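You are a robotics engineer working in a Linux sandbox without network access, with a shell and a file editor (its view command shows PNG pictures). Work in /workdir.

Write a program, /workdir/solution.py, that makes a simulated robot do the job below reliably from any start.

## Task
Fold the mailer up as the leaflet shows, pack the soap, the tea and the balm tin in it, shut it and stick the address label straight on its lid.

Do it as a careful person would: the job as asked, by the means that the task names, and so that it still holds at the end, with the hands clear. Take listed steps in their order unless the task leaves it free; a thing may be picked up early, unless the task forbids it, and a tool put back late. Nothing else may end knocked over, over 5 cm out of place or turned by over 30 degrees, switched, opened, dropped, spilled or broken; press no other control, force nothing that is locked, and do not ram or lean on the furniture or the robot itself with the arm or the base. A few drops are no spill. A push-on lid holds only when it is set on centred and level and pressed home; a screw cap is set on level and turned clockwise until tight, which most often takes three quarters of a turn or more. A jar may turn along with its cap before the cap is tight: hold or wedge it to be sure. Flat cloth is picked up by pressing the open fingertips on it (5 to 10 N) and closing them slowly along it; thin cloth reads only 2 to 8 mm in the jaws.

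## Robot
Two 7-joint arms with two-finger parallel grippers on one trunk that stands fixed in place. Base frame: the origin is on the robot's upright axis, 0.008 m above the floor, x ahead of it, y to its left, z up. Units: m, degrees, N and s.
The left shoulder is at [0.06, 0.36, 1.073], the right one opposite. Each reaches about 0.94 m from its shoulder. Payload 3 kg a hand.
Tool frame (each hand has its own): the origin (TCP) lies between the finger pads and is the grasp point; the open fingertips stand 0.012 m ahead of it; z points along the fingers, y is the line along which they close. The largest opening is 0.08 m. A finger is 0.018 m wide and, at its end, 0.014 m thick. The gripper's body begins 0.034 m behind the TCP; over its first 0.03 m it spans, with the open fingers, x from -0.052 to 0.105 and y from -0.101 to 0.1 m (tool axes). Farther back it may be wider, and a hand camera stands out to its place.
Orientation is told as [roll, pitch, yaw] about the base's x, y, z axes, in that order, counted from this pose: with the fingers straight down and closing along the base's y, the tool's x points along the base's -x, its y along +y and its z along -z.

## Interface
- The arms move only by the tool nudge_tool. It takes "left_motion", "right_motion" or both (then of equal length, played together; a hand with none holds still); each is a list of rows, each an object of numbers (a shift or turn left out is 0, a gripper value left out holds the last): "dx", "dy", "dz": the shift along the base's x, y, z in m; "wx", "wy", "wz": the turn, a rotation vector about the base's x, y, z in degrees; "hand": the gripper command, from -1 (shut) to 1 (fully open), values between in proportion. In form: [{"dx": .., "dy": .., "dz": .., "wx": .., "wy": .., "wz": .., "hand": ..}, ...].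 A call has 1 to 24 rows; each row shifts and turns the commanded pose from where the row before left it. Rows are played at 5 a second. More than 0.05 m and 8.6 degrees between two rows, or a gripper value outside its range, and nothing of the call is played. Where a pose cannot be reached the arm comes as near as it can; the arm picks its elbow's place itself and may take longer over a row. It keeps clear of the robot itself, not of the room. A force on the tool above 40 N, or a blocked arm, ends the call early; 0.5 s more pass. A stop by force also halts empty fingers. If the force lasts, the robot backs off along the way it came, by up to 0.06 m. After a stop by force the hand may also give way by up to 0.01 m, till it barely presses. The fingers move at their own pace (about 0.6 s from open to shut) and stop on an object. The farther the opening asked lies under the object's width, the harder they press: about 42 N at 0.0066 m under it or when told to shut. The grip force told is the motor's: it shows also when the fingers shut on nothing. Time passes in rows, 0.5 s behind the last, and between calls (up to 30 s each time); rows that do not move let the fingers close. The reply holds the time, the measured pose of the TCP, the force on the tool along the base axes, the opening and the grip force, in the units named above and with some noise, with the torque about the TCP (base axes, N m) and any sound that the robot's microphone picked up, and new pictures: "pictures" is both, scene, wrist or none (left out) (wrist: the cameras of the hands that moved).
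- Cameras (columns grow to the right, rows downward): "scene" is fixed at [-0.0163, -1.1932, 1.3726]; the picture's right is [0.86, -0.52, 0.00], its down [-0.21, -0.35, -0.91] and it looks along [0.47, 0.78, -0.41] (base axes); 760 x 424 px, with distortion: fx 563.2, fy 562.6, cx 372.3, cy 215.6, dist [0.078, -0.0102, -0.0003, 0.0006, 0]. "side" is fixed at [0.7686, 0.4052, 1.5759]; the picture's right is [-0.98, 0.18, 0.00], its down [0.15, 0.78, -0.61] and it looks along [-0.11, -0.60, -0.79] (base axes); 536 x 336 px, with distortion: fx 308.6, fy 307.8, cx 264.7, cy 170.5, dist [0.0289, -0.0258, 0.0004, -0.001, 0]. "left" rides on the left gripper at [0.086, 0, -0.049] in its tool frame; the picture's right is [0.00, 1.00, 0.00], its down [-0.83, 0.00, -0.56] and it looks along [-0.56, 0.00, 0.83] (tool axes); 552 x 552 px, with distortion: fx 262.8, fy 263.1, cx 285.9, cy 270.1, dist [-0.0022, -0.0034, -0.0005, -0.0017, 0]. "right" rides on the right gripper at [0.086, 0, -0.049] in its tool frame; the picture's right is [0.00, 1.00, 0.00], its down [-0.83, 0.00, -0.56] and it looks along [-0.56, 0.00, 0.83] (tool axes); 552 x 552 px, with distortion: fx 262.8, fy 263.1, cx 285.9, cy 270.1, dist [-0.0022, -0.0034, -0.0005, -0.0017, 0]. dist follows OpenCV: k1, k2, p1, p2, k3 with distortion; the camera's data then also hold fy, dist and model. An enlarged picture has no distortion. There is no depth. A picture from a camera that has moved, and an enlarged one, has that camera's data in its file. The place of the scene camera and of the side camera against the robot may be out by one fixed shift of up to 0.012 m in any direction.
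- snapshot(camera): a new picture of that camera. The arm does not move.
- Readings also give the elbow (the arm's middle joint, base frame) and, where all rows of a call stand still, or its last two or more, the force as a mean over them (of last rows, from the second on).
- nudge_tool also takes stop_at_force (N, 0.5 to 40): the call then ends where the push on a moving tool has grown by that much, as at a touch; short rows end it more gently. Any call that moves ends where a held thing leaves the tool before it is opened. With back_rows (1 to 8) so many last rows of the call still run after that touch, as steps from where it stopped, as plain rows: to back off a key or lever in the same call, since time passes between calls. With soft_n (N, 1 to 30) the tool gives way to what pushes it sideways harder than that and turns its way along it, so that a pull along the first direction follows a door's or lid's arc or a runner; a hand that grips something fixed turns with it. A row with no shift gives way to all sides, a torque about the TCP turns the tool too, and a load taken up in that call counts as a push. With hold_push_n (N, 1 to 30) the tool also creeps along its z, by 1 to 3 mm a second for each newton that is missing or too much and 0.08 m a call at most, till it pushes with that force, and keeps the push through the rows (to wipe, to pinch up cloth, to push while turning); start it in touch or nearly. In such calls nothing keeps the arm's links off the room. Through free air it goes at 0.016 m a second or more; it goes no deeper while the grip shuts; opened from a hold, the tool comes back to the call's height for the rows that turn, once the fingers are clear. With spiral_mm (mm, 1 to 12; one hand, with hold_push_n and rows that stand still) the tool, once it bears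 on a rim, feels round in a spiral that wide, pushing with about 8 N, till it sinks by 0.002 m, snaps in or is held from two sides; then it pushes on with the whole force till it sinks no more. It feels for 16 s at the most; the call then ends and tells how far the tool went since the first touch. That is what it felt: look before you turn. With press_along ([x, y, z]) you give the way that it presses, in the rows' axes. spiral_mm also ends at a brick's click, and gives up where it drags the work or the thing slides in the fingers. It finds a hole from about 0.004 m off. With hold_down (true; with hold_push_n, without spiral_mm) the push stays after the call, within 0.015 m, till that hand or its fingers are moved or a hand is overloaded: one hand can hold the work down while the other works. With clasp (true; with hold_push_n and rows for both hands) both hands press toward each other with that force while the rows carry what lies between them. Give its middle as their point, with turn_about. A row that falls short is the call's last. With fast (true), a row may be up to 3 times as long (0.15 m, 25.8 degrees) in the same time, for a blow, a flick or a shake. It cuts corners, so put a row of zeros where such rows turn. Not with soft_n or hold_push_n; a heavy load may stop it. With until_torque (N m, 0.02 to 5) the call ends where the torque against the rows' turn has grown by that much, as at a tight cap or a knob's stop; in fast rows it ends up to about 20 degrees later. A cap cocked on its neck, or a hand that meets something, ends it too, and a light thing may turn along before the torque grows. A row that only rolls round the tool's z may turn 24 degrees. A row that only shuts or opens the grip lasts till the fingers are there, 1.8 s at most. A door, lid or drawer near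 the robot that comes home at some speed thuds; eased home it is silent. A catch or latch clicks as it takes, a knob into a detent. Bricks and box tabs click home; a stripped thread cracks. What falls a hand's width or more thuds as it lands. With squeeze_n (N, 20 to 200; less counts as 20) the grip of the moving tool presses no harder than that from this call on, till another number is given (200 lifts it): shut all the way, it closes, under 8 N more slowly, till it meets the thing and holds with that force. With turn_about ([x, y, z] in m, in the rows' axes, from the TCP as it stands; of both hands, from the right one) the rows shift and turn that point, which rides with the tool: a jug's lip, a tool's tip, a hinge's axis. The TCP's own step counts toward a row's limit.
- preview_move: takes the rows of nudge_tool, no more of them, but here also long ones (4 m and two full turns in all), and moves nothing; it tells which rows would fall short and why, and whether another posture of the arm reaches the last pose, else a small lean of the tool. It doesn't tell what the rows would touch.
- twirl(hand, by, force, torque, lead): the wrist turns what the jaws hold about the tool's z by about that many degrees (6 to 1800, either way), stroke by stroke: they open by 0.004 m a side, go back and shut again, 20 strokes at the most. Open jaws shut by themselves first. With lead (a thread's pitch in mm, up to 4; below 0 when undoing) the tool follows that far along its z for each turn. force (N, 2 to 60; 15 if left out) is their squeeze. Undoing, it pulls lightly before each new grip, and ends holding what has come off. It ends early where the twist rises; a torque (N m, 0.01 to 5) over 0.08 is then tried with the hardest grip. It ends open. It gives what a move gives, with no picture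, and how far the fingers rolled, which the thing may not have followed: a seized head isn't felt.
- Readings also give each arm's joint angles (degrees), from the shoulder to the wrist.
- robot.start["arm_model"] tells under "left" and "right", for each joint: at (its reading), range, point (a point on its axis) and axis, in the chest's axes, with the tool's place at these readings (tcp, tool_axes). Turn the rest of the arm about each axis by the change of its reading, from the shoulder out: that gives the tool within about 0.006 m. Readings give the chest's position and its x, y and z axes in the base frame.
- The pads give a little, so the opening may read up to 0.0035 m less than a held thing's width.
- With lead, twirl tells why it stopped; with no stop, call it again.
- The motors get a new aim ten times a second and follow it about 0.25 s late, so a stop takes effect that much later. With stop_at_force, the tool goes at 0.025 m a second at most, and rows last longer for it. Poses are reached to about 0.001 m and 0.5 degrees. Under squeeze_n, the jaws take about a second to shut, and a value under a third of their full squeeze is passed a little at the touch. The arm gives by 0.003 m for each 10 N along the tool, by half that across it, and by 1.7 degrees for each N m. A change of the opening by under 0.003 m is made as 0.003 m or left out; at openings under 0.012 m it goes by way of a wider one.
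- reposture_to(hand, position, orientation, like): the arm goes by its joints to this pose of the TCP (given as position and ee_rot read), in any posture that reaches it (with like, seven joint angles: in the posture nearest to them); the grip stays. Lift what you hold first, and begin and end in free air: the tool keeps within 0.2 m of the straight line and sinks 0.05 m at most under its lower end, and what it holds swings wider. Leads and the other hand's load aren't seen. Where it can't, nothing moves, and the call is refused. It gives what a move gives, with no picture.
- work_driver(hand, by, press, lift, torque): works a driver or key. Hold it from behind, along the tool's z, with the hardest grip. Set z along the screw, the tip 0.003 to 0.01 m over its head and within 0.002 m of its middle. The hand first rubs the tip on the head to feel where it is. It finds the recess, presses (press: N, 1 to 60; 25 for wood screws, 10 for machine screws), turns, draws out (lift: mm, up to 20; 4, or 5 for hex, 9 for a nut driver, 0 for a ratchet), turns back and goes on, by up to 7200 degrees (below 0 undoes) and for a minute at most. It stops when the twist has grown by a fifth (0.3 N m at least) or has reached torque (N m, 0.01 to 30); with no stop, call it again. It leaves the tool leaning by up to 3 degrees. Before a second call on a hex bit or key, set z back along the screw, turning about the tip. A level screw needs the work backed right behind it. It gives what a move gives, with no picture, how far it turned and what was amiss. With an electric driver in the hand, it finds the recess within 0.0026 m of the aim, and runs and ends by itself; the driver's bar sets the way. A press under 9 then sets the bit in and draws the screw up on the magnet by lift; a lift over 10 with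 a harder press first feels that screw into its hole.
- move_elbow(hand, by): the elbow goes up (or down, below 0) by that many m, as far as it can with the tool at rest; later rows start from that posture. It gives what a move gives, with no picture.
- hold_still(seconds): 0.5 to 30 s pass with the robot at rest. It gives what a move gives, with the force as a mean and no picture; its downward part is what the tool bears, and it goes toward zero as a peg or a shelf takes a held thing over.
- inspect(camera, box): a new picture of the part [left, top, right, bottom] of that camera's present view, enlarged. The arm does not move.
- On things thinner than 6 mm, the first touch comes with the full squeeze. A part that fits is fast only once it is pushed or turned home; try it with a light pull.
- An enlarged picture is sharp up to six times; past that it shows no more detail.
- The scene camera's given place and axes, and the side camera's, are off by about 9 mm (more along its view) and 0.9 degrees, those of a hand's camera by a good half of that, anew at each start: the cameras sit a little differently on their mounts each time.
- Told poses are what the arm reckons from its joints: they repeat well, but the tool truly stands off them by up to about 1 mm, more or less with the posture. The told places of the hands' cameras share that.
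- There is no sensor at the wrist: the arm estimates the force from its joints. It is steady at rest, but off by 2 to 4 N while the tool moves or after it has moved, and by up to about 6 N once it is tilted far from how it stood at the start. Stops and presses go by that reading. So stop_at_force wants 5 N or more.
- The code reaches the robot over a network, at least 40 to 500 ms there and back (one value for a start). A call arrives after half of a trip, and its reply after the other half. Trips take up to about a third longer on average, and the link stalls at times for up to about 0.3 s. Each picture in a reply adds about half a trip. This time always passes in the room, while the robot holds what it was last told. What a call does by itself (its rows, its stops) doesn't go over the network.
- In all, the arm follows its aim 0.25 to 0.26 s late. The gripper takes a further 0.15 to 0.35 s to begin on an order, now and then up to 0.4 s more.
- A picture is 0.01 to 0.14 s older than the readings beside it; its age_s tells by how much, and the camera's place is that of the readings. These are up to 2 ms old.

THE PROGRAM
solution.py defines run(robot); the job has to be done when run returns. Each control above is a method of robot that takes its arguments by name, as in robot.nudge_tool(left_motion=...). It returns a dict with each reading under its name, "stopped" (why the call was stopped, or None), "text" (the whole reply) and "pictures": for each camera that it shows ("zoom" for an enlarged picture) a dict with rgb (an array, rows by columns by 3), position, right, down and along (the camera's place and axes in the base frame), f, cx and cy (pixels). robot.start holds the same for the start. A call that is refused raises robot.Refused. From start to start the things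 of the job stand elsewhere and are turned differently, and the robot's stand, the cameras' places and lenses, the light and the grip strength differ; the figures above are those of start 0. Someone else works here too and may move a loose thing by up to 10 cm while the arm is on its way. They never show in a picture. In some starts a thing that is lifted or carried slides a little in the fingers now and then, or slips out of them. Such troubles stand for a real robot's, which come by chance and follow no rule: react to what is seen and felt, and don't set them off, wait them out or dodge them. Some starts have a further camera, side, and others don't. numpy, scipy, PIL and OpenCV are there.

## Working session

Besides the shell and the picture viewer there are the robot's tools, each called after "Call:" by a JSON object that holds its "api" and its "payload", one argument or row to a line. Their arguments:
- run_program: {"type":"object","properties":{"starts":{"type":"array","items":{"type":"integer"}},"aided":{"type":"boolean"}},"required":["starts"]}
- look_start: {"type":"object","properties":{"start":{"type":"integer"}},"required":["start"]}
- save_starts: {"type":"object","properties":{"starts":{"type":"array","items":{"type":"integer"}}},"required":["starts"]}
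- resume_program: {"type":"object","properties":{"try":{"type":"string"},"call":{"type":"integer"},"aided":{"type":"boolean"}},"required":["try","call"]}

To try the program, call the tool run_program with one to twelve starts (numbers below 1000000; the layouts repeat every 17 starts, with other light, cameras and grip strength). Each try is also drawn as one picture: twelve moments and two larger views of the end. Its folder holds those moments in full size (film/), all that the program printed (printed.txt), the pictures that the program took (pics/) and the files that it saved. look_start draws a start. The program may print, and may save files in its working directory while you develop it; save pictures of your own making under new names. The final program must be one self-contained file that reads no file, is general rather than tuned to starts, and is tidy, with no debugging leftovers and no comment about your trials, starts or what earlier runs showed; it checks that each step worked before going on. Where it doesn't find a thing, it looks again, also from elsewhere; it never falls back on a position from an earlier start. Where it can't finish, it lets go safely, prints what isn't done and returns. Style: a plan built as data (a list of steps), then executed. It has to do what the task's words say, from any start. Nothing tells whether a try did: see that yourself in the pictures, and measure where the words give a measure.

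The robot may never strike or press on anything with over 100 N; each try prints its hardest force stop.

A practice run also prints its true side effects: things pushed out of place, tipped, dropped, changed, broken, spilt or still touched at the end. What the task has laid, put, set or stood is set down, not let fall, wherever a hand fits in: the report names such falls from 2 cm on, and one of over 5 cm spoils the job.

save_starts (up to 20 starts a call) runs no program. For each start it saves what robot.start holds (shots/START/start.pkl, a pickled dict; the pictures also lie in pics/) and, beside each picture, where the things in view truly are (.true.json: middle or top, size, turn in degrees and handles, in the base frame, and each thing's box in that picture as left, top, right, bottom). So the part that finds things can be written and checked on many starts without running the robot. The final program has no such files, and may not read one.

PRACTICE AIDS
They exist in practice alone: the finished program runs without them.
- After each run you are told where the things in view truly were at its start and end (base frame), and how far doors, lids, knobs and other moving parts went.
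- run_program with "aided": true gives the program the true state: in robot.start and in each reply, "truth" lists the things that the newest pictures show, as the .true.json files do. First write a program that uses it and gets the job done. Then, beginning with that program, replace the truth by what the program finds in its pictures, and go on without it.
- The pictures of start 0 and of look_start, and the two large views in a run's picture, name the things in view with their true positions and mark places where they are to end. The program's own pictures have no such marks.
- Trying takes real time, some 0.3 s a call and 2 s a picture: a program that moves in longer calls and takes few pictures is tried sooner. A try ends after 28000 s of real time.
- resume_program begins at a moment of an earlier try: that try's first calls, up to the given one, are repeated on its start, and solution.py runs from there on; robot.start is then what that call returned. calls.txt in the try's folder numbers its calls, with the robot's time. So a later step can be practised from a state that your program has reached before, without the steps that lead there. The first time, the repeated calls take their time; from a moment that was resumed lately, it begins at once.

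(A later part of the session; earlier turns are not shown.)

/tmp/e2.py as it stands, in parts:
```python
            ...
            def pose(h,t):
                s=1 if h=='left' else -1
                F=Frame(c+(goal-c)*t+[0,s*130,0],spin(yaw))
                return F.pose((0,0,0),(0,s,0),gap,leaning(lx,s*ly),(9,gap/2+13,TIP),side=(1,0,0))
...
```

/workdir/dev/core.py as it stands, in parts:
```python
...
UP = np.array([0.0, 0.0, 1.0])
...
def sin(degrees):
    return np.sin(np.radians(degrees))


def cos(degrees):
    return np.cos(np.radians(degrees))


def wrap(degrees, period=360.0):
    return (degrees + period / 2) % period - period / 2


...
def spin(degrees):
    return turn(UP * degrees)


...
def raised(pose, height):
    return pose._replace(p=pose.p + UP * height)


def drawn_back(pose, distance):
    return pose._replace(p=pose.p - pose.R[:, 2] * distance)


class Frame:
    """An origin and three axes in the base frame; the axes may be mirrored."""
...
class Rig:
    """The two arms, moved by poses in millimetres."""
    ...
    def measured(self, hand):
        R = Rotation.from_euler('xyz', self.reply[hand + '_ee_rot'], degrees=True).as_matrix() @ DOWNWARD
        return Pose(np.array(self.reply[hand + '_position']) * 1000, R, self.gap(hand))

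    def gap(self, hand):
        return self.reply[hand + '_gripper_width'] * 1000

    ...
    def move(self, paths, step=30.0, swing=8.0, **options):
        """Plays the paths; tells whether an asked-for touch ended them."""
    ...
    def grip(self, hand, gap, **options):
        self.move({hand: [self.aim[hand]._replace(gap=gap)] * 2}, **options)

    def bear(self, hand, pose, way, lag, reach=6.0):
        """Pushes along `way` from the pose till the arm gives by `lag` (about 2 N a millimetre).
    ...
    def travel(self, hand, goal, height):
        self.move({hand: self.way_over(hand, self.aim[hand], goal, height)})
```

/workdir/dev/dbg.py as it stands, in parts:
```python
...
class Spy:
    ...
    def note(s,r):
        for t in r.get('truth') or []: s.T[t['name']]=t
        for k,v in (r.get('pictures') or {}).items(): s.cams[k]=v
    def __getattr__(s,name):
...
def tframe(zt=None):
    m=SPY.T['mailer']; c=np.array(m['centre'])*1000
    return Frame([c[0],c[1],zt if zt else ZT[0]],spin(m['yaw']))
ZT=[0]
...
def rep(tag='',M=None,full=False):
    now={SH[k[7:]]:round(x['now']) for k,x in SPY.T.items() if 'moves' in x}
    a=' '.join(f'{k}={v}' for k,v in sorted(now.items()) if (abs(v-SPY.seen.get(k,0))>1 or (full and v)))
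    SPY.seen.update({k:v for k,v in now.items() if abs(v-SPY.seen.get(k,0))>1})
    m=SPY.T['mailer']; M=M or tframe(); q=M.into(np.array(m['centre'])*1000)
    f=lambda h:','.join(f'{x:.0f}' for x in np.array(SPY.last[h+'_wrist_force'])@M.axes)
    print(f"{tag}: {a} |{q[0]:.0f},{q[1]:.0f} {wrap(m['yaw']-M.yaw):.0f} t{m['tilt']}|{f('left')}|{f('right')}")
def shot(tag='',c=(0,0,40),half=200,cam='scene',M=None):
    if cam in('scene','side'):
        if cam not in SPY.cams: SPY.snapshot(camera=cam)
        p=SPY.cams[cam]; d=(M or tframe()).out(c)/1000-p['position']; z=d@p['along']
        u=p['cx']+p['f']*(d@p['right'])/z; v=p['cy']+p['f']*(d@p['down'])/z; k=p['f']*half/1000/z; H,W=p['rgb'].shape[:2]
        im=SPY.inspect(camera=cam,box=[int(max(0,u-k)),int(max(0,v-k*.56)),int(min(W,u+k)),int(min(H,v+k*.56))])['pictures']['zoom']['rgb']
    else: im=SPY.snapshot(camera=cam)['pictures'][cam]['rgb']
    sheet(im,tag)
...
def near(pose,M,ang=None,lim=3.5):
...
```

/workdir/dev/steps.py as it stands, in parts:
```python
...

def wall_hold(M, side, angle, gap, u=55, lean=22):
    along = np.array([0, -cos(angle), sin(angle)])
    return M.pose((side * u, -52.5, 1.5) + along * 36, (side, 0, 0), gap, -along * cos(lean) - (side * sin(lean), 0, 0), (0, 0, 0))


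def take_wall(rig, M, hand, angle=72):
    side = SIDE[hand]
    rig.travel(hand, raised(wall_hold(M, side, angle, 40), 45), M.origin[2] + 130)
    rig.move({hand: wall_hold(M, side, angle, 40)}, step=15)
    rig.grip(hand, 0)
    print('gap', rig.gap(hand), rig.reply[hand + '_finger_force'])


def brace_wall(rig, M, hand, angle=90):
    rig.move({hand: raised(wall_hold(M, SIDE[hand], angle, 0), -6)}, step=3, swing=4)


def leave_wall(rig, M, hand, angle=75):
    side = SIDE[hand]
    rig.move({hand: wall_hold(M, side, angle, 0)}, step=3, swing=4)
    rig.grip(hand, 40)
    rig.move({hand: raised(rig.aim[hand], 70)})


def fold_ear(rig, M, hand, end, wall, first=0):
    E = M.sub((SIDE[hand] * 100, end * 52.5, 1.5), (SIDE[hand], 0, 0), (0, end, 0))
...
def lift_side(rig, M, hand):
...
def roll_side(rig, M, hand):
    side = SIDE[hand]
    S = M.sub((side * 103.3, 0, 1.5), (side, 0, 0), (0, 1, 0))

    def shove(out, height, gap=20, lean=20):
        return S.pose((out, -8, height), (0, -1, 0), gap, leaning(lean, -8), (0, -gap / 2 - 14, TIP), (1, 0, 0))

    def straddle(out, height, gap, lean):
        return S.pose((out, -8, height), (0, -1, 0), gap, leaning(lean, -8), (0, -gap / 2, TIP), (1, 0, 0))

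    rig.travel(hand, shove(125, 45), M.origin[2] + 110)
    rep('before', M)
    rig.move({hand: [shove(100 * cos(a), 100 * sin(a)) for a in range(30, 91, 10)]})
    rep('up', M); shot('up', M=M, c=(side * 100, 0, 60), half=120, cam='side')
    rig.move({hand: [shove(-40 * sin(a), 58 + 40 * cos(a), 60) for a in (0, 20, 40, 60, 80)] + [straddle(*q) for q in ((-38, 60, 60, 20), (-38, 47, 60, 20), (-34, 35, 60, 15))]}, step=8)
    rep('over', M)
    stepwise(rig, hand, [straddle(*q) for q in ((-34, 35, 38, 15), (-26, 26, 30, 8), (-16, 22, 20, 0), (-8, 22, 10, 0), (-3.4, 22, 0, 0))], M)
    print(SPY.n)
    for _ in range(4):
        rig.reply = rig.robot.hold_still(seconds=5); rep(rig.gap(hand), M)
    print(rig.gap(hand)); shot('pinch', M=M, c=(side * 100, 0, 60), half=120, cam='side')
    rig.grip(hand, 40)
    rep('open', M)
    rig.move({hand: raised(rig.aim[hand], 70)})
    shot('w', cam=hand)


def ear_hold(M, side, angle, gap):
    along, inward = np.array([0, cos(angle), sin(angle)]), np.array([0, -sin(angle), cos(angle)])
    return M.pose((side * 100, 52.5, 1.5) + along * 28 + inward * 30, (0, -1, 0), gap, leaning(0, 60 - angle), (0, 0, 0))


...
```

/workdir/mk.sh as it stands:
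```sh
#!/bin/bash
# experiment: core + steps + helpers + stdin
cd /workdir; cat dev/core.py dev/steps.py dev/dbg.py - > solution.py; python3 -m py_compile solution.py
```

Call:
{"api": "resume_program", "payload": {
  "try": "035_start15",
  "call": 31,
  "aided": true
}}

```text
start 15: the program crashed; ended at 75 s after 6 calls; force stops 1, the hardest at 63 N; side effects: order box is still touched; order box front is still touched; order box lid is still touched; picture: runs/051_start15/film.png
truly, at the start (base frame, m): mailer middle [0.647, -0.155, 0.733], turned -1.0 degrees; soap middle [0.563, 0.153, 0.743], turned -77.0 degrees; mailer inside top [0.648, -0.151, 0.735], turned -1.0 degrees; tea middle [0.764, 0.209, 0.743], turned -60.0 degrees; balm tin middle [0.639, -0.331, 0.742], turned 17.0 degrees; address label middle [0.814, -0.453, 0.807], turned -118.0 degrees; mailer left front ear middle [0.524, -0.232, 0.733], turned to -0.0 degrees (shut 90.0, open 0.0); mailer left inner wall middle [0.455, -0.153, 0.733], turned to -0.0 degrees (shut 90.0, open 0.0); mailer left wall top middle [0.486, -0.153, 0.733], turned to -0.0 degrees (shut 90.0, open 0.0); mailer left outer wall middle [0.516, -0.153, 0.733], turned to -0.0 degrees (shut 90.0, open 0.0); mailer left lid wing middle [0.538, 0.005, 0.733], turned to 0.0 degrees (shut 90.0, open 0.0); mailer left back ear middle [0.526, -0.075, 0.733], turned to 0.0 degrees (shut 90.0, open 0.0); mailer front wall middle [0.646, -0.235, 0.733], turned to -0.0 degrees (shut 90.0, open 0.0); mailer tuck flap middle [0.651, 0.078, 0.733], turned to -0.0 degrees (shut 90.0, open 0.0); mailer lid middle [0.65, 0.003, 0.733], turned to -0.0 degrees (shut 90.0, open 0.0); mailer back wall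 middle [0.649, -0.075, 0.733], turned to -0.0 degrees (shut 90.0, open 0.0)
truly, at the end (base frame, m): mailer middle [0.609, 0.029, 0.733], turned 0.0 degrees; soap middle [0.495, 0.296, 0.743], turned -45.0 degrees; mailer inside top [0.609, 0.033, 0.735], turned 0.0 degrees; tea middle [0.773, 0.241, 0.743], turned -88.0 degrees; address label middle [0.814, -0.453, 0.807], turned -118.0 degrees; mailer front wall middle [0.609, -0.002, 0.751], turned to 140.5 degrees (shut 90.0, open 0.0); mailer back wall middle [0.609, 0.109, 0.737], turned to 7.5 degrees (shut 90.0, open 0.0); mailer lid middle [0.609, 0.187, 0.746], turned to -0.6 degrees (shut 90.0, open 0.0); mailer right front ear middle [0.731, -0.006, 0.754], turned to -13.1 degrees (shut 90.0, open 0.0); mailer left front ear middle [0.487, -0.007, 0.754], turned to -13.1 degrees (shut 90.0, open 0.0); mailer right back ear middle [0.732, 0.108, 0.737], turned to 0.0 degrees (shut 90.0, open 0.0); mailer left back ear middle [0.486, 0.107, 0.737], turned to 0.2 degrees (shut 90.0, open 0.0); mailer right outer wall middle [0.74, 0.03, 0.733], turned to 0.6 degrees (shut 90.0, open 0.0); mailer left outer wall middle [0.478, 0.029, 0.733], turned to 0.6 degrees (shut 90.0, open 0.0); mailer right lid wing middle [0.721, 0.188, 0.747], turned to 0.1 degrees (shut 90.0, open 0.0); mailer left lid wing middle [0.497, 0.187, 0.747], turned to 0.1 degrees (shut 90.0, open 0.0)
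truly, parts that move: mailer left front ear turns from 90 (shut) to 0 (open) degrees: -0 at the start, -13.3 to -0 on the way, -13.1 at the end; mailer left inner wall turns from 90 (shut) to 0 (open) degrees: -0 at the start, -0 to -0 on the way, -0 at the end; mailer left wall top turns from 90 (shut) to 0 (open) degrees: -0 at the start, -0 to -0 on the way, -0 at the end; mailer left outer wall turns from 90 (shut) to 0 (open) degrees: -0 at the start, -0 to 0.6 on the way, 0.6 at the end; mailer left lid wing turns from 90 (shut) to 0 (open) degrees: 0 at the start, 0 to 0.1 on the way, 0.1 at the end; mailer left back ear turns from 90 (shut) to 0 (open) degrees: 0 at the start, 0 to 0.2 on the way, 0.2 at the end; mailer front wall turns from 90 (shut) to 0 (open) degrees: -0 at the start, -0 to 141.7 on the way, 140.5 at the end; mailer tuck flap turns from 90 (shut) to 0 (open) degrees: -0 at the start, -0 to -0 on the way, -0 at the end
140: B=7 F=142 LFe=-12 RFe=-12 |0,-1 0 t0|-2,2,28|-2,-7,10
  >>6 stopped in row 1 (left hand): the force on the tool passed its limit at 63 N (the readings are from after the stop); the commanded
0 f+/F -0x8 f-/F -1x16:  |2,2 0 t0|3,2,0|2,-2,5
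Traceback (most recent call last):
  File "solution.py", line 529, in run
    stepwise(rig,B,[push(a) for a in (150,155,160,163)],M); print(apart(rig.measured(A), rig.measured(B)))
    ~~~~~~~~^^^^^^^^^^^^^^^^^^^^^^^^^^^^^^^^^^^^^^^^^^^^^^
  File "solution.py", line 517, in stepwise
    try: rig.move({hand:p},**k)
         ~~~~~~~~^^^^^^^^^^^^^^
  File "solution.py", line 151, in move
    raise Trouble(self.reply['stopped'])
<run_path>.Trouble: stopped in row 1 (left hand): the force on the tool passed its limit at 63 N (the readings are from after the stop); the commanded pose is now the measured one
```

```bash
cd /workdir
python3 - <<'E'
s=open('/workdir/dev/steps.py').read()
s=s.replace("def wall_hold(M, side, angle, gap, u=55, lean=22):","def wall_hold(M, side, angle, gap, u=79, lean=10):").replace("+ along * 36, (side, 0, 0)","+ along * 26, (side, 0, 0)")
s=s.replace("    rig.travel(hand, raised(wall_hold(M, side, angle, 40), 45), M.origin[2] + 130)","    rig.travel(hand, drawn_back(wall_hold(M, side, angle, 40), 55), M.origin[2] + 130)")
s=s.replace("def brace_wall(rig, M, hand, angle=90):","def brace_wall(rig, M, hand, angle=85):")
s=s.replace("    rig.move({hand: raised(rig.aim[hand], 70)})\n\n\ndef fold_ear","    rig.move({hand: drawn_back(rig.aim[hand], 70)})\n\n\ndef fold_ear")
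s=s.replace('''    for _ in range(4):
        rig.reply = rig.robot.hold_still(seconds=5); rep(rig.gap(hand), M)
''','')
open('/workdir/dev/steps.py','w').write(s)
E
cat > /tmp/e.py <<'E'
def run(robot):
    rig=Rig(Spy(robot)); ZT[0]=731.6
    M=tframe()
    rig.move({'left':rig.aim['left']._replace(p=rig.aim['left'].p+(0,110,0))})
    N=Frame([600,0,ZT[0]],spin(-90))
    rig.travel('left',N.pose((-300,-50,200),(0,-1,0),76),ZT[0]+200)
    take_wall(rig,M,'right',70)
    rig.move({'right':[wall_hold(Frame(M.origin+(N.origin-M.origin)*t,spin(M.yaw+wrap(N.yaw-M.yaw)*t)),1,70,0) for t in np.linspace(0,1,13)[1:]]})
    M=N
    brace_wall(rig,M,'right'); rep('braced',M); print(SPY.n)
    fold_ear(rig,M,'left',-1,85)
    fold_ear(rig,M,'left',1,70)
    rig.travel('left',N.pose((-250,-50,130),(0,-1,0),76),ZT[0]+80)
    leave_wall(rig,M,'right')
    rig.travel('right',N.pose((250,-50,130),(0,-1,0),76),ZT[0]+130)
    rep('left',M); M=tframe()
    take_wall(rig,M,'left'); brace_wall(rig,M,'left')
    fold_ear(rig,M,'right',-1,85)
    fold_ear(rig,M,'right',1,62)
    rig.travel('right',N.pose((250,-50,130),(0,-1,0),76),ZT[0]+80); print(SPY.n)
    lift_side(rig,M,'right'); print(SPY.n)
    rep('end',M,True); shot('end',M=M,half=250,c=(0,0,60),cam='side')
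E
./mk.sh < /tmp/e.py
```

```text
(no output)
```

Call:
{"api": "resume_program", "payload": {
  "try": "038_start15",
  "call": 48,
  "aided": true
}}

```text
start 15: the program ran to its end; ended at 189 s after 42 calls; force stops 0; side effects: order box front is still touched; order box right inner is still touched; picture: runs/052_start15/film.png
truly, at the start (base frame, m): mailer middle [0.647, -0.155, 0.733], turned -1.0 degrees; soap middle [0.563, 0.153, 0.743], turned -77.0 degrees; mailer inside top [0.648, -0.151, 0.735], turned -1.0 degrees; tea middle [0.764, 0.209, 0.743], turned -60.0 degrees; balm tin middle [0.639, -0.331, 0.742], turned 17.0 degrees; address label middle [0.814, -0.453, 0.807], turned -118.0 degrees; mailer left front ear middle [0.524, -0.232, 0.733], turned to -0.0 degrees (shut 90.0, open 0.0); mailer left inner wall middle [0.455, -0.153, 0.733], turned to -0.0 degrees (shut 90.0, open 0.0); mailer left wall top middle [0.486, -0.153, 0.733], turned to -0.0 degrees (shut 90.0, open 0.0); mailer left outer wall middle [0.516, -0.153, 0.733], turned to -0.0 degrees (shut 90.0, open 0.0); mailer left lid wing middle [0.538, 0.005, 0.733], turned to 0.0 degrees (shut 90.0, open 0.0); mailer left back ear middle [0.526, -0.075, 0.733], turned to 0.0 degrees (shut 90.0, open 0.0); mailer front wall middle [0.646, -0.235, 0.733], turned to -0.0 degrees (shut 90.0, open 0.0); mailer tuck flap middle [0.651, 0.078, 0.733], turned to -0.0 degrees (shut 90.0, open 0.0); mailer lid middle [0.65, 0.003, 0.733], turned to -0.0 degrees (shut 90.0, open 0.0); mailer back wall middle [0.649, -0.075, 0.733], turned to -0.0 degrees (shut 90.0, open 0.0)
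truly, at the end (base frame, m): mailer middle [0.604, 0.001, 0.733], turned -90.0 degrees; soap middle [0.495, 0.296, 0.743], turned -45.0 degrees; mailer inside top [0.608, 0.001, 0.735], turned -90.0 degrees; tea middle [0.772, 0.238, 0.743], turned -84.0 degrees; balm tin middle [0.639, -0.331, 0.742], turned 17.0 degrees; address label middle [0.814, -0.453, 0.807], turned -118.0 degrees; mailer left front ear middle [0.571, 0.1, 0.761], turned to 90.7 degrees (shut 90.0, open 0.0); mailer right inner wall middle [0.605, -0.178, 0.779], turned to -0.1 degrees (shut 90.0, open 0.0); mailer right wall top middle [0.605, -0.153, 0.763], turned to 2.1 degrees (shut 90.0, open 0.0); mailer front wall middle [0.548, 0.001, 0.76], turned to 84.5 degrees (shut 90.0, open 0.0); mailer left outer wall middle [0.603, 0.132, 0.733], turned to 0.1 degrees (shut 90.0, open 0.0); mailer left wall top middle [0.603, 0.163, 0.733], turned to -0.0 degrees (shut 90.0, open 0.0); mailer right outer wall middle [0.604, -0.126, 0.747], turned to 30.6 degrees (shut 90.0, open 0.0); mailer left back ear middle [0.65, 0.105, 0.767], turned to 81.0 degrees (shut 90.0, open 0.0); mailer right front ear middle [0.572, -0.1, 0.761], turned to 89.3 degrees (shut 90.0, open 0.0); mailer left inner wall middle [0.602, 0.193, 0.733], turned to 0.0 degrees (shut 90.0, open 0.0)
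truly, parts that move: mailer left front ear turns from 90 (shut) to 0 (open) degrees: -0 at the start, -6.3 to 172 on the way, 90.7 at the end; mailer left inner wall turns from 90 (shut) to 0 (open) degrees: -0 at the start, -0 to -0 on the way, 0 at the end; mailer left wall top turns from 90 (shut) to 0 (open) degrees: -0 at the start, -0.1 to 0.3 on the way, -0 at the end; mailer left outer wall turns from 90 (shut) to 0 (open) degrees: -0 at the start, -0 to 3.8 on the way, 0.1 at the end; mailer left lid wing turns from 90 (shut) to 0 (open) degrees: 0 at the start, -1.5 to 0.1 on the way, -1.3 at the end; mailer left back ear turns from 90 (shut) to 0 (open) degrees: 0 at the start, -18.3 to 158.2 on the way, 81 at the end; mailer front wall turns from 90 (shut) to 0 (open) degrees: -0 at the start, -0 to 138.5 on the way, 84.5 at the end; mailer tuck flap turns from 90 (shut) to 0 (open) degrees: -0 at the start, -0 to 2.9 on the way, 1.4 at the end
gap 2.9 20.9
braced: B=71 F=85 LBe=-5 Lid=-18 RBe=-5 |-1,3 0 t0|-0,0,2|2,-5,17
7
at ear:  |-1,3 0 t0|-1,1,3|1,-6,16
60 f-/LFe -1x5: LFe=55 |0,4 -1 t0|-2,0,0|1,-5,16
in: LFe=172 |-2,-1 2 t0|-2,7,0|3,-6,16
rest: LFe=91 |-1,2 0 t0|-0,0,1|2,-4,15
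at ear: LW=-2 |-1,3 0 t0|-1,2,2|1,-4,15
60 f-/LBe -1x37: LBe=44 |0,4 -1 t0|-11,4,8|2,-3,15
in: LBe=158 |2,4 -1 t0|-2,-1,0|3,-4,14
rest: LBe=81 |2,4 -1 t0|-1,1,1|3,-3,14
left: B=59 F=70 |0,2 0 t0|0,2,1|-1,-2,1
gap 2.9 20.7
at ear: F=85 |1,-0 0 t0|-2,-2,15|0,-0,2
60 f+/RFe -1x10: RFe=57 |0,1 0 t0|-2,-1,14|3,-1,1
in: RFe=172 |1,-1 -1 t0|-3,-2,15|1,3,-1
rest: RFe=89 |1,-0 -1 t0|-2,-1,15|-0,-0,-1
at ear: RW=-2 |1,-0 0 t0|-2,-1,15|0,0,1
60 f+/RBe -1x44: RBe=35 |-1,2 1 t0|-3,-1,15|8,-1,10
in: RBe=170 |-1,2 1 t0|-4,-2,16|-0,-2,0
rest: RBe=88 |-1,1 1 t0|-4,-2,15|-1,0,-1
33
lifted: B=57 F=54 |-1,-1 0 t12|0,1,0|0,-0,-0
under:  |-4,0 1 t11|-6,-1,1|9,2,-1
down: F=85 RI=4 RO=2 RT=4 |-3,1 0 t0|-11,-5,15|9,2,0
up: RBe=92 RFe=100 RI=13 RO=91 RT=17 |-1,2 0 t0|-6,-2,14|3,0,0
rest: RFe=89 RI=0 RO=31 RT=2 |-1,2 0 t0|-6,-1,14|-1,-1,1
40
end: B=57 F=84 LBe=81 LFe=91 LW=-1 Lid=-18 RBe=92 RFe=89 RO=31 RT=2 RW=-2 Tk=1 |-1,2 0 t0|-6,-1,14|-1,-1,1
```

```bash
cd /workdir && cat > /tmp/e.py <<'E'
def run(robot):
    rig=Rig(Spy(robot)); ZT[0]=731.6
    M=Frame([602,0,ZT[0]],spin(-90))
    rig.aim['left']=raised(wall_hold(M,-1,85,0),-6)
    rig.move({'right':rig.aim['right']._replace(p=rig.aim['right'].p+(0,-25,0))})
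    side=1; hand='right'; M2=tframe()
    rig.travel(hand, ear_hold(M2, side, 60, 40), M.origin[2] + 110); rep('at '+near(rig.measured(hand),M2),M)
    rig.grip(hand, 0)
    rig.move({hand: [ear_hold(M2, side, angle, 0) for angle in (75, 85, 91)]})
    SPY.snapshot(camera='side'); rep('pulled', M,True)
    brace_wall(rig,M,'left',95); SPY.snapshot(camera='side'); rep('clamp '+near(rig.measured('left'),M2),M); print(rig.reply['left_wrist_torque'])
    rig.grip(hand, 40)
    rig.move({hand: raised(rig.aim[hand], 80)})
    SPY.snapshot(camera='side'); rep('raised', M); print(SPY.n)
    roll_side(rig,tframe(),'right')
    rep('end',M,True); shot('end',M=M,half=250,c=(0,0,60),cam='side')
E
./mk.sh < /tmp/e.py
```

```text
(no output)
```

Call:
{"api": "resume_program", "payload": {
  "try": "052_start15",
  "call": 88,
  "aided": true
}}

```text
start 15: the program ran to its end; ended at 221 s after 24 calls; force stops 0; side effects: order box front is still touched; picture: runs/053_start15/film.png
truly, at the start (base frame, m): mailer middle [0.647, -0.155, 0.733], turned -1.0 degrees; soap middle [0.563, 0.153, 0.743], turned -77.0 degrees; mailer inside top [0.648, -0.151, 0.735], turned -1.0 degrees; tea middle [0.764, 0.209, 0.743], turned -60.0 degrees; balm tin middle [0.639, -0.331, 0.742], turned 17.0 degrees; address label middle [0.814, -0.453, 0.807], turned -118.0 degrees; mailer left front ear middle [0.524, -0.232, 0.733], turned to -0.0 degrees (shut 90.0, open 0.0); mailer left inner wall middle [0.455, -0.153, 0.733], turned to -0.0 degrees (shut 90.0, open 0.0); mailer left wall top middle [0.486, -0.153, 0.733], turned to -0.0 degrees (shut 90.0, open 0.0); mailer left outer wall middle [0.516, -0.153, 0.733], turned to -0.0 degrees (shut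 90.0, open 0.0); mailer left lid wing middle [0.538, 0.005, 0.733], turned to 0.0 degrees (shut 90.0, open 0.0); mailer left back ear middle [0.526, -0.075, 0.733], turned to 0.0 degrees (shut 90.0, open 0.0); mailer front wall middle [0.646, -0.235, 0.733], turned to -0.0 degrees (shut 90.0, open 0.0); mailer tuck flap middle [0.651, 0.078, 0.733], turned to -0.0 degrees (shut 90.0, open 0.0); mailer lid middle [0.65, 0.003, 0.733], turned to -0.0 degrees (shut 90.0, open 0.0); mailer back wall middle [0.649, -0.075, 0.733], turned to -0.0 degrees (shut 90.0, open 0.0)
truly, at the end (base frame, m): mailer middle [0.604, -0.002, 0.733], turned -90.0 degrees; soap middle [0.495, 0.296, 0.743], turned -45.0 degrees; mailer inside top [0.608, -0.002, 0.735], turned -90.0 degrees; tea middle [0.772, 0.238, 0.743], turned -84.0 degrees; balm tin middle [0.639, -0.331, 0.742], turned 17.0 degrees; address label middle [0.814, -0.453, 0.807], turned -118.0 degrees; mailer left front ear middle [0.575, 0.098, 0.759], turned to 90.7 degrees (shut 90.0, open 0.0); mailer right wall top middle [0.605, -0.108, 0.791], turned to 45.3 degrees (shut 90.0, open 0.0); mailer right inner wall middle [0.604, -0.082, 0.781], turned to 77.0 degrees (shut 90.0, open 0.0); mailer right outer wall middle [0.605, -0.108, 0.761], turned to 84.7 degrees (shut 90.0, open 0.0); mailer front wall middle [0.553, -0.002, 0.76], turned to 91.9 degrees (shut 90.0, open 0.0); mailer left outer wall middle [0.604, 0.129, 0.733], turned to 0.1 degrees (shut 90.0, open 0.0); mailer right front ear middle [0.576, -0.102, 0.759], turned to 89.3 degrees (shut 90.0, open 0.0); mailer right back ear middle [0.642, -0.103, 0.764], turned to 87.7 degrees (shut 90.0, open 0.0); mailer left back ear middle [0.642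, 0.103, 0.764], turned to 78.7 degrees (shut 90.0, open 0.0); mailer left wall top middle [0.604, 0.16, 0.733], turned to -0.0 degrees (shut 90.0, open 0.0)
truly, parts that move: mailer left front ear turns from 90 (shut) to 0 (open) degrees: -0 at the start, -0.9 to 172 on the way, 90.7 at the end; mailer left inner wall turns from 90 (shut) to 0 (open) degrees: -0 at the start, -0 to -0 on the way, 0 at the end; mailer left wall top turns from 90 (shut) to 0 (open) degrees: -0 at the start, -0.1 to 0.3 on the way, -0 at the end; mailer left outer wall turns from 90 (shut) to 0 (open) degrees: -0 at the start, -0 to 0.2 on the way, 0.1 at the end; mailer left lid wing turns from 90 (shut) to 0 (open) degrees: 0 at the start, -1.5 to 0.1 on the way, -1.3 at the end; mailer left back ear turns from 90 (shut) to 0 (open) degrees: 0 at the start, -5 to 158.2 on the way, 78.7 at the end; mailer front wall turns from 90 (shut) to 0 (open) degrees: -0 at the start, -0 to 92.6 on the way, 91.9 at the end; mailer tuck flap turns from 90 (shut) to 0 (open) degrees: -0 at the start, -0 to 1.4 on the way, 1.4 at the end
at : B=58 F=84 LBe=81 LFe=91 RBe=88 RFe=89 RO=32 RT=2 RW=-2 |-1,2 0 t0|-3,-2,11|0,0,1
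pulled: B=58 F=84 LBe=81 LFe=91 RBe=91 RFe=89 RO=28 RT=2 RW=-2 |0,2 0 t0|-2,-1,11|0,0,2
clamp f+/F -1x187 f-/F -0x49 body/F 2 body/LBe 1: F=93 LBe=79 |0,2 0 t0|-2,-1,13|2,1,2
[-0.05, -0.35, -0.04]
raised: RBe=88 RO=32 |0,2 0 t0|-2,-1,13|-1,-1,-1
10
before: B=75 |0,0 0 t0|-2,-1,13|-1,1,0
up: RI=3 RO=87 RT=6 |-1,0 1 t0|-4,-3,14|1,-0,2
over: RBe=96 RFe=91 RI=73 RO=90 RT=58 |-1,1 1 t0|-5,-3,13|-1,-1,2
0 f+/RI -0 f-/RO 0: RBe=92 RFe=89 |0,1 1 t0|-3,-1,14|-2,-1,0
1 f+/RI -1x8 f-/RO 1: RI=93 RT=54 |0,1 1 t0|-2,-1,13|-2,-2,5
2 f+/RI -0x5 f-/RO -0x157 f-/RT 0: RBe=89 RI=107 RT=50 |1,1 0 t0|-1,1,12|-4,-2,6
3 f+/RI -0x6 f-/RO -1x161 f-/RT 0: RI=114 RT=48 |2,1 0 t0|1,1,11|-8,-1,4
4 f+/RI -1x7 f-/RO -0x161 f-/RT 0:  |2,1 0 t0|1,1,11|-8,-0,4
19
19.3
open: RI=103 RT=46 |2,1 0 t0|1,0,11|0,0,1
end: B=76 F=92 LBe=79 LFe=91 RBe=88 RFe=89 RI=77 RO=85 RT=45 RW=-1 |2,2 0 t0|0,1,10|0,-0,-1
```

```bash
cd /workdir && python3 - <<'E'
s=open('/workdir/dev/dbg.py').read()
s=s.replace("""        for t in r.get('truth') or []: s.T[t['name']]=t
""","""        new={t['name']:t for t in r.get('truth') or []}; s.T.update(new)
        for wall in('front','back'):
            for sd in('left','right'):
                e=new.get(f'mailer {sd} {wall} ear'); k=f'mailer {wall} wall'
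                if e and k not in new and 'mailer' in s.T and 'axis' in e:
                    a=np.array(e['axis']); a=a*np.sign(a[2]+1e-9); y=s.T['mailer']['yaw']
                    if a[2]>.3: s.T[k]={'moves':1,'now':np.degrees(np.arctan2(a[2],(a@(-sin(y),cos(y),0))*(1 if wall=='back' else -1)))}
""")
open('/workdir/dev/dbg.py','w').write(s)
s=open('/workdir/dev/steps.py').read()
s=s.replace("def wall_hold(M, side, angle, gap, u=79, lean=10):","def wall_hold(M, side, angle, gap, u=80, lean=10):").replace("+ along * 26, (side, 0, 0)","+ along * 24, (side, 0, 0)")
open('/workdir/dev/steps.py','w').write(s)
E
cat > /tmp/e.py <<'E'
def run(robot):
    rig=Rig(Spy(robot)); ZT[0]=731.6
    M=Frame([602,0,ZT[0]],spin(-90))
    p=raised(wall_hold(M,-1,85,0,79),-4); rig.aim['left']=p
    rig.move({'right':rig.aim['right']._replace(p=rig.aim['right'].p+(0,-25,0))})
    M=tframe()
    rig.move({'left':raised(wall_hold(M,-1,78,0),2)},step=3); rig.grip('left',16)
    print('met',rig.bear('left',wall_hold(M,-1,80,16),-UP,4)); rig.grip('left',0); brace_wall(rig,M,'left'); rep('seated '+near(rig.measured('left'),tframe()),M)
    side=1; hand='right'; M2=tframe()
    rig.travel(hand, ear_hold(M2, side, 60, 40), M.origin[2] + 110); rep('at '+near(rig.measured(hand),M2),M)
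    rig.grip(hand, 0)
    rig.move({hand: [ear_hold(M2, side, angle, 0) for angle in (75, 85, 91)]})
    rep('pulled', M,True)
    for a in (92,95,98):
        brace_wall(rig,M,'left',a);rep('clamp '+near(rig.measured('left'),M2),M); print(rig.reply['left_wrist_torque'])
    rig.grip(hand, 40)
    rig.move({hand: raised(rig.aim[hand], 80)})
    rep('raised', M); print(SPY.n)
    roll_side(rig,tframe(),'right')
    rep('end',M,True); shot('end',M=M,half=250,c=(0,0,60),cam='side')
E
./mk.sh < /tmp/e.py
```

```text
(no output)
```

Call:
{"api": "resume_program", "payload": {
  "try": "052_start15",
  "call": 88,
  "aided": true
}}

```text
start 15: the program ran to its end; ended at 229 s after 30 calls; force stops 0; side effects: order box front is still touched; picture: runs/054_start15/film.png
truly, at the start (base frame, m): mailer middle [0.647, -0.155, 0.733], turned -1.0 degrees; soap middle [0.563, 0.153, 0.743], turned -77.0 degrees; mailer inside top [0.648, -0.151, 0.735], turned -1.0 degrees; tea middle [0.764, 0.209, 0.743], turned -60.0 degrees; balm tin middle [0.639, -0.331, 0.742], turned 17.0 degrees; address label middle [0.814, -0.453, 0.807], turned -118.0 degrees; mailer left front ear middle [0.524, -0.232, 0.733], turned to -0.0 degrees (shut 90.0, open 0.0); mailer left inner wall middle [0.455, -0.153, 0.733], turned to -0.0 degrees (shut 90.0, open 0.0); mailer left wall top middle [0.486, -0.153, 0.733], turned to -0.0 degrees (shut 90.0, open 0.0); mailer left outer wall middle [0.516, -0.153, 0.733], turned to -0.0 degrees (shut 90.0, open 0.0); mailer left lid wing middle [0.538, 0.005, 0.733], turned to 0.0 degrees (shut 90.0, open 0.0); mailer left back ear middle [0.526, -0.075, 0.733], turned to 0.0 degrees (shut 90.0, open 0.0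); mailer front wall middle [0.646, -0.235, 0.733], turned to -0.0 degrees (shut 90.0, open 0.0); mailer tuck flap middle [0.651, 0.078, 0.733], turned to -0.0 degrees (shut 90.0, open 0.0); mailer lid middle [0.65, 0.003, 0.733], turned to -0.0 degrees (shut 90.0, open 0.0); mailer back wall middle [0.649, -0.075, 0.733], turned to -0.0 degrees (shut 90.0, open 0.0)
truly, at the end (base frame, m): mailer middle [0.608, 0.001, 0.733], turned -89.0 degrees; soap middle [0.495, 0.296, 0.743], turned -45.0 degrees; mailer inside top [0.612, 0.001, 0.735], turned -89.0 degrees; tea middle [0.772, 0.238, 0.743], turned -84.0 degrees; balm tin middle [0.639, -0.331, 0.742], turned 17.0 degrees; address label middle [0.814, -0.453, 0.807], turned -118.0 degrees; mailer left front ear middle [0.578, 0.1, 0.758], turned to 90.7 degrees (shut 90.0, open 0.0); mailer right inner wall middle [0.609, -0.116, 0.798], turned to 63.0 degrees (shut 90.0, open 0.0); mailer right wall top middle [0.609, -0.138, 0.78], turned to 31.6 degrees (shut 90.0, open 0.0); mailer front wall middle [0.556, 0.0, 0.76], turned to 92.6 degrees (shut 90.0, open 0.0); mailer left outer wall middle [0.606, 0.132, 0.733], turned to 0.4 degrees (shut 90.0, open 0.0); mailer right front ear middle [0.58, -0.1, 0.758], turned to 89.3 degrees (shut 90.0, open 0.0); mailer right outer wall middle [0.609, -0.12, 0.755], turned to 50.8 degrees (shut 90.0, open 0.0); mailer right back ear middle [0.646, -0.1, 0.765], turned to 86.1 degrees (shut 90.0, open 0.0); mailer left back ear middle [0.646, 0.111, 0.764], turned to 65.1 degrees (shut 90.0, open 0.0); mailer left wall top middle [0.606, 0.163, 0.734], turned to -0.0 degrees (shut 90.0, open 0.0)
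truly, parts that move: mailer left front ear turns from 90 (shut) to 0 (open) degrees: -0 at the start, -0 to 91.4 on the way, 90.7 at the end; mailer left inner wall turns from 90 (shut) to 0 (open) degrees: -0 at the start, -0 to -0 on the way, 0 at the end; mailer left wall top turns from 90 (shut) to 0 (open) degrees: -0 at the start, -0 to -0 on the way, -0 at the end; mailer left outer wall turns from 90 (shut) to 0 (open) degrees: -0 at the start, -0 to 0.4 on the way, 0.4 at the end; mailer left lid wing turns from 90 (shut) to 0 (open) degrees: 0 at the start, 0 to 0 on the way, 0 at the end; mailer left back ear turns from 90 (shut) to 0 (open) degrees: 0 at the start, 0 to 81 on the way, 65.1 at the end; mailer front wall turns from 90 (shut) to 0 (open) degrees: -0 at the start, -0 to 92.6 on the way, 92.6 at the end; mailer tuck flap turns from 90 (shut) to 0 (open) degrees: -0 at the start, -0 to -0 on the way, -0 at the end
met 0.8353860722930904
seated f+/F -0x20 f-/F -1x150 body/F 1 body/LFe 1: B=58 F=80 LBe=81 LFe=91 RBe=88 RFe=89 RO=33 RT=2 |-2,4 1 t0|-3,0,13|1,-0,-0
at : RW=-2 |-2,4 1 t0|-2,2,12|1,1,1
pulled: B=89 F=82 LBe=81 LFe=91 RBe=90 RFe=89 RO=28 RT=2 RW=-2 |-2,4 1 t0|-1,3,11|-3,-2,3
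clamp f+/F -1x216 f-/F -0x27 body/F 1 body/B 2 body/Lid 2 body/LFe 3 body/LBe 0 body/LW 2: F=90 |-2,4 1 t0|-2,2,9|-2,-3,3
[0.09, -0.11, 0.12]
clamp f+/F -1x190 f-/F -0x56 body/F 1 body/B 0 body/Lid -1x62 body/LFe 2 body/LBe -1 body/LW -1x40: F=93 LBe=78 |-2,4 1 t0|-2,-0,10|-3,-2,2
[0.12, -0.28, 0.17]
clamp f+/F -0x35 f-/F -1x152 body/F 1 body/B -1x14 body/Lid -1x70 body/LFe 2 body/LBe -1 body/LW -1x46: LBe=68 |-1,4 1 t0|-0,-2,9|-3,-0,4
[0.18, -0.93, 0.16]
raised: B=74 LBe=65 RBe=88 RO=32 |-1,4 1 t0|-1,-2,12|0,-0,-0
15
before:  |0,0 0 t0|1,-2,12|0,0,1
up: RI=3 RO=87 RT=6 |-1,0 0 t0|-0,-1,12|2,-0,-1
over: RBe=96 RFe=93 RI=72 RO=91 RT=59 |-1,0 0 t0|-0,-3,13|-1,-1,5
0 f+/RI -0 f-/RO 1: RBe=94 RFe=90 RI=75 |-1,0 0 t0|-0,-3,12|-1,-1,1
1 f+/RI 0 f-/RO 1: RI=94 RT=53 |0,0 0 t0|1,-2,11|-2,-1,5
2 f+/RI -0 f-/RO -1x156 f-/RT -0: RBe=90 RI=107 RO=89 RT=50 |2,-0 0 t0|3,-0,10|-3,-2,6
3 f+/RI -0 f-/RO -1x158 f-/RT -0: B=76 RI=114 RT=48 |2,-0 0 t0|4,0,10|-7,-3,6
4 f+/RI -0 f-/RO -1x158 f-/RT -0:  |2,-0 0 t0|3,0,10|-7,-2,6
25
19.0
open: RI=104 RT=46 |1,-1 -1 t0|3,-0,11|-1,-1,1
end: B=75 F=93 LBe=65 LFe=91 RBe=86 RFe=89 RI=63 RO=51 RT=32 RW=-2 |0,4 1 t0|2,1,10|0,-1,-0
```

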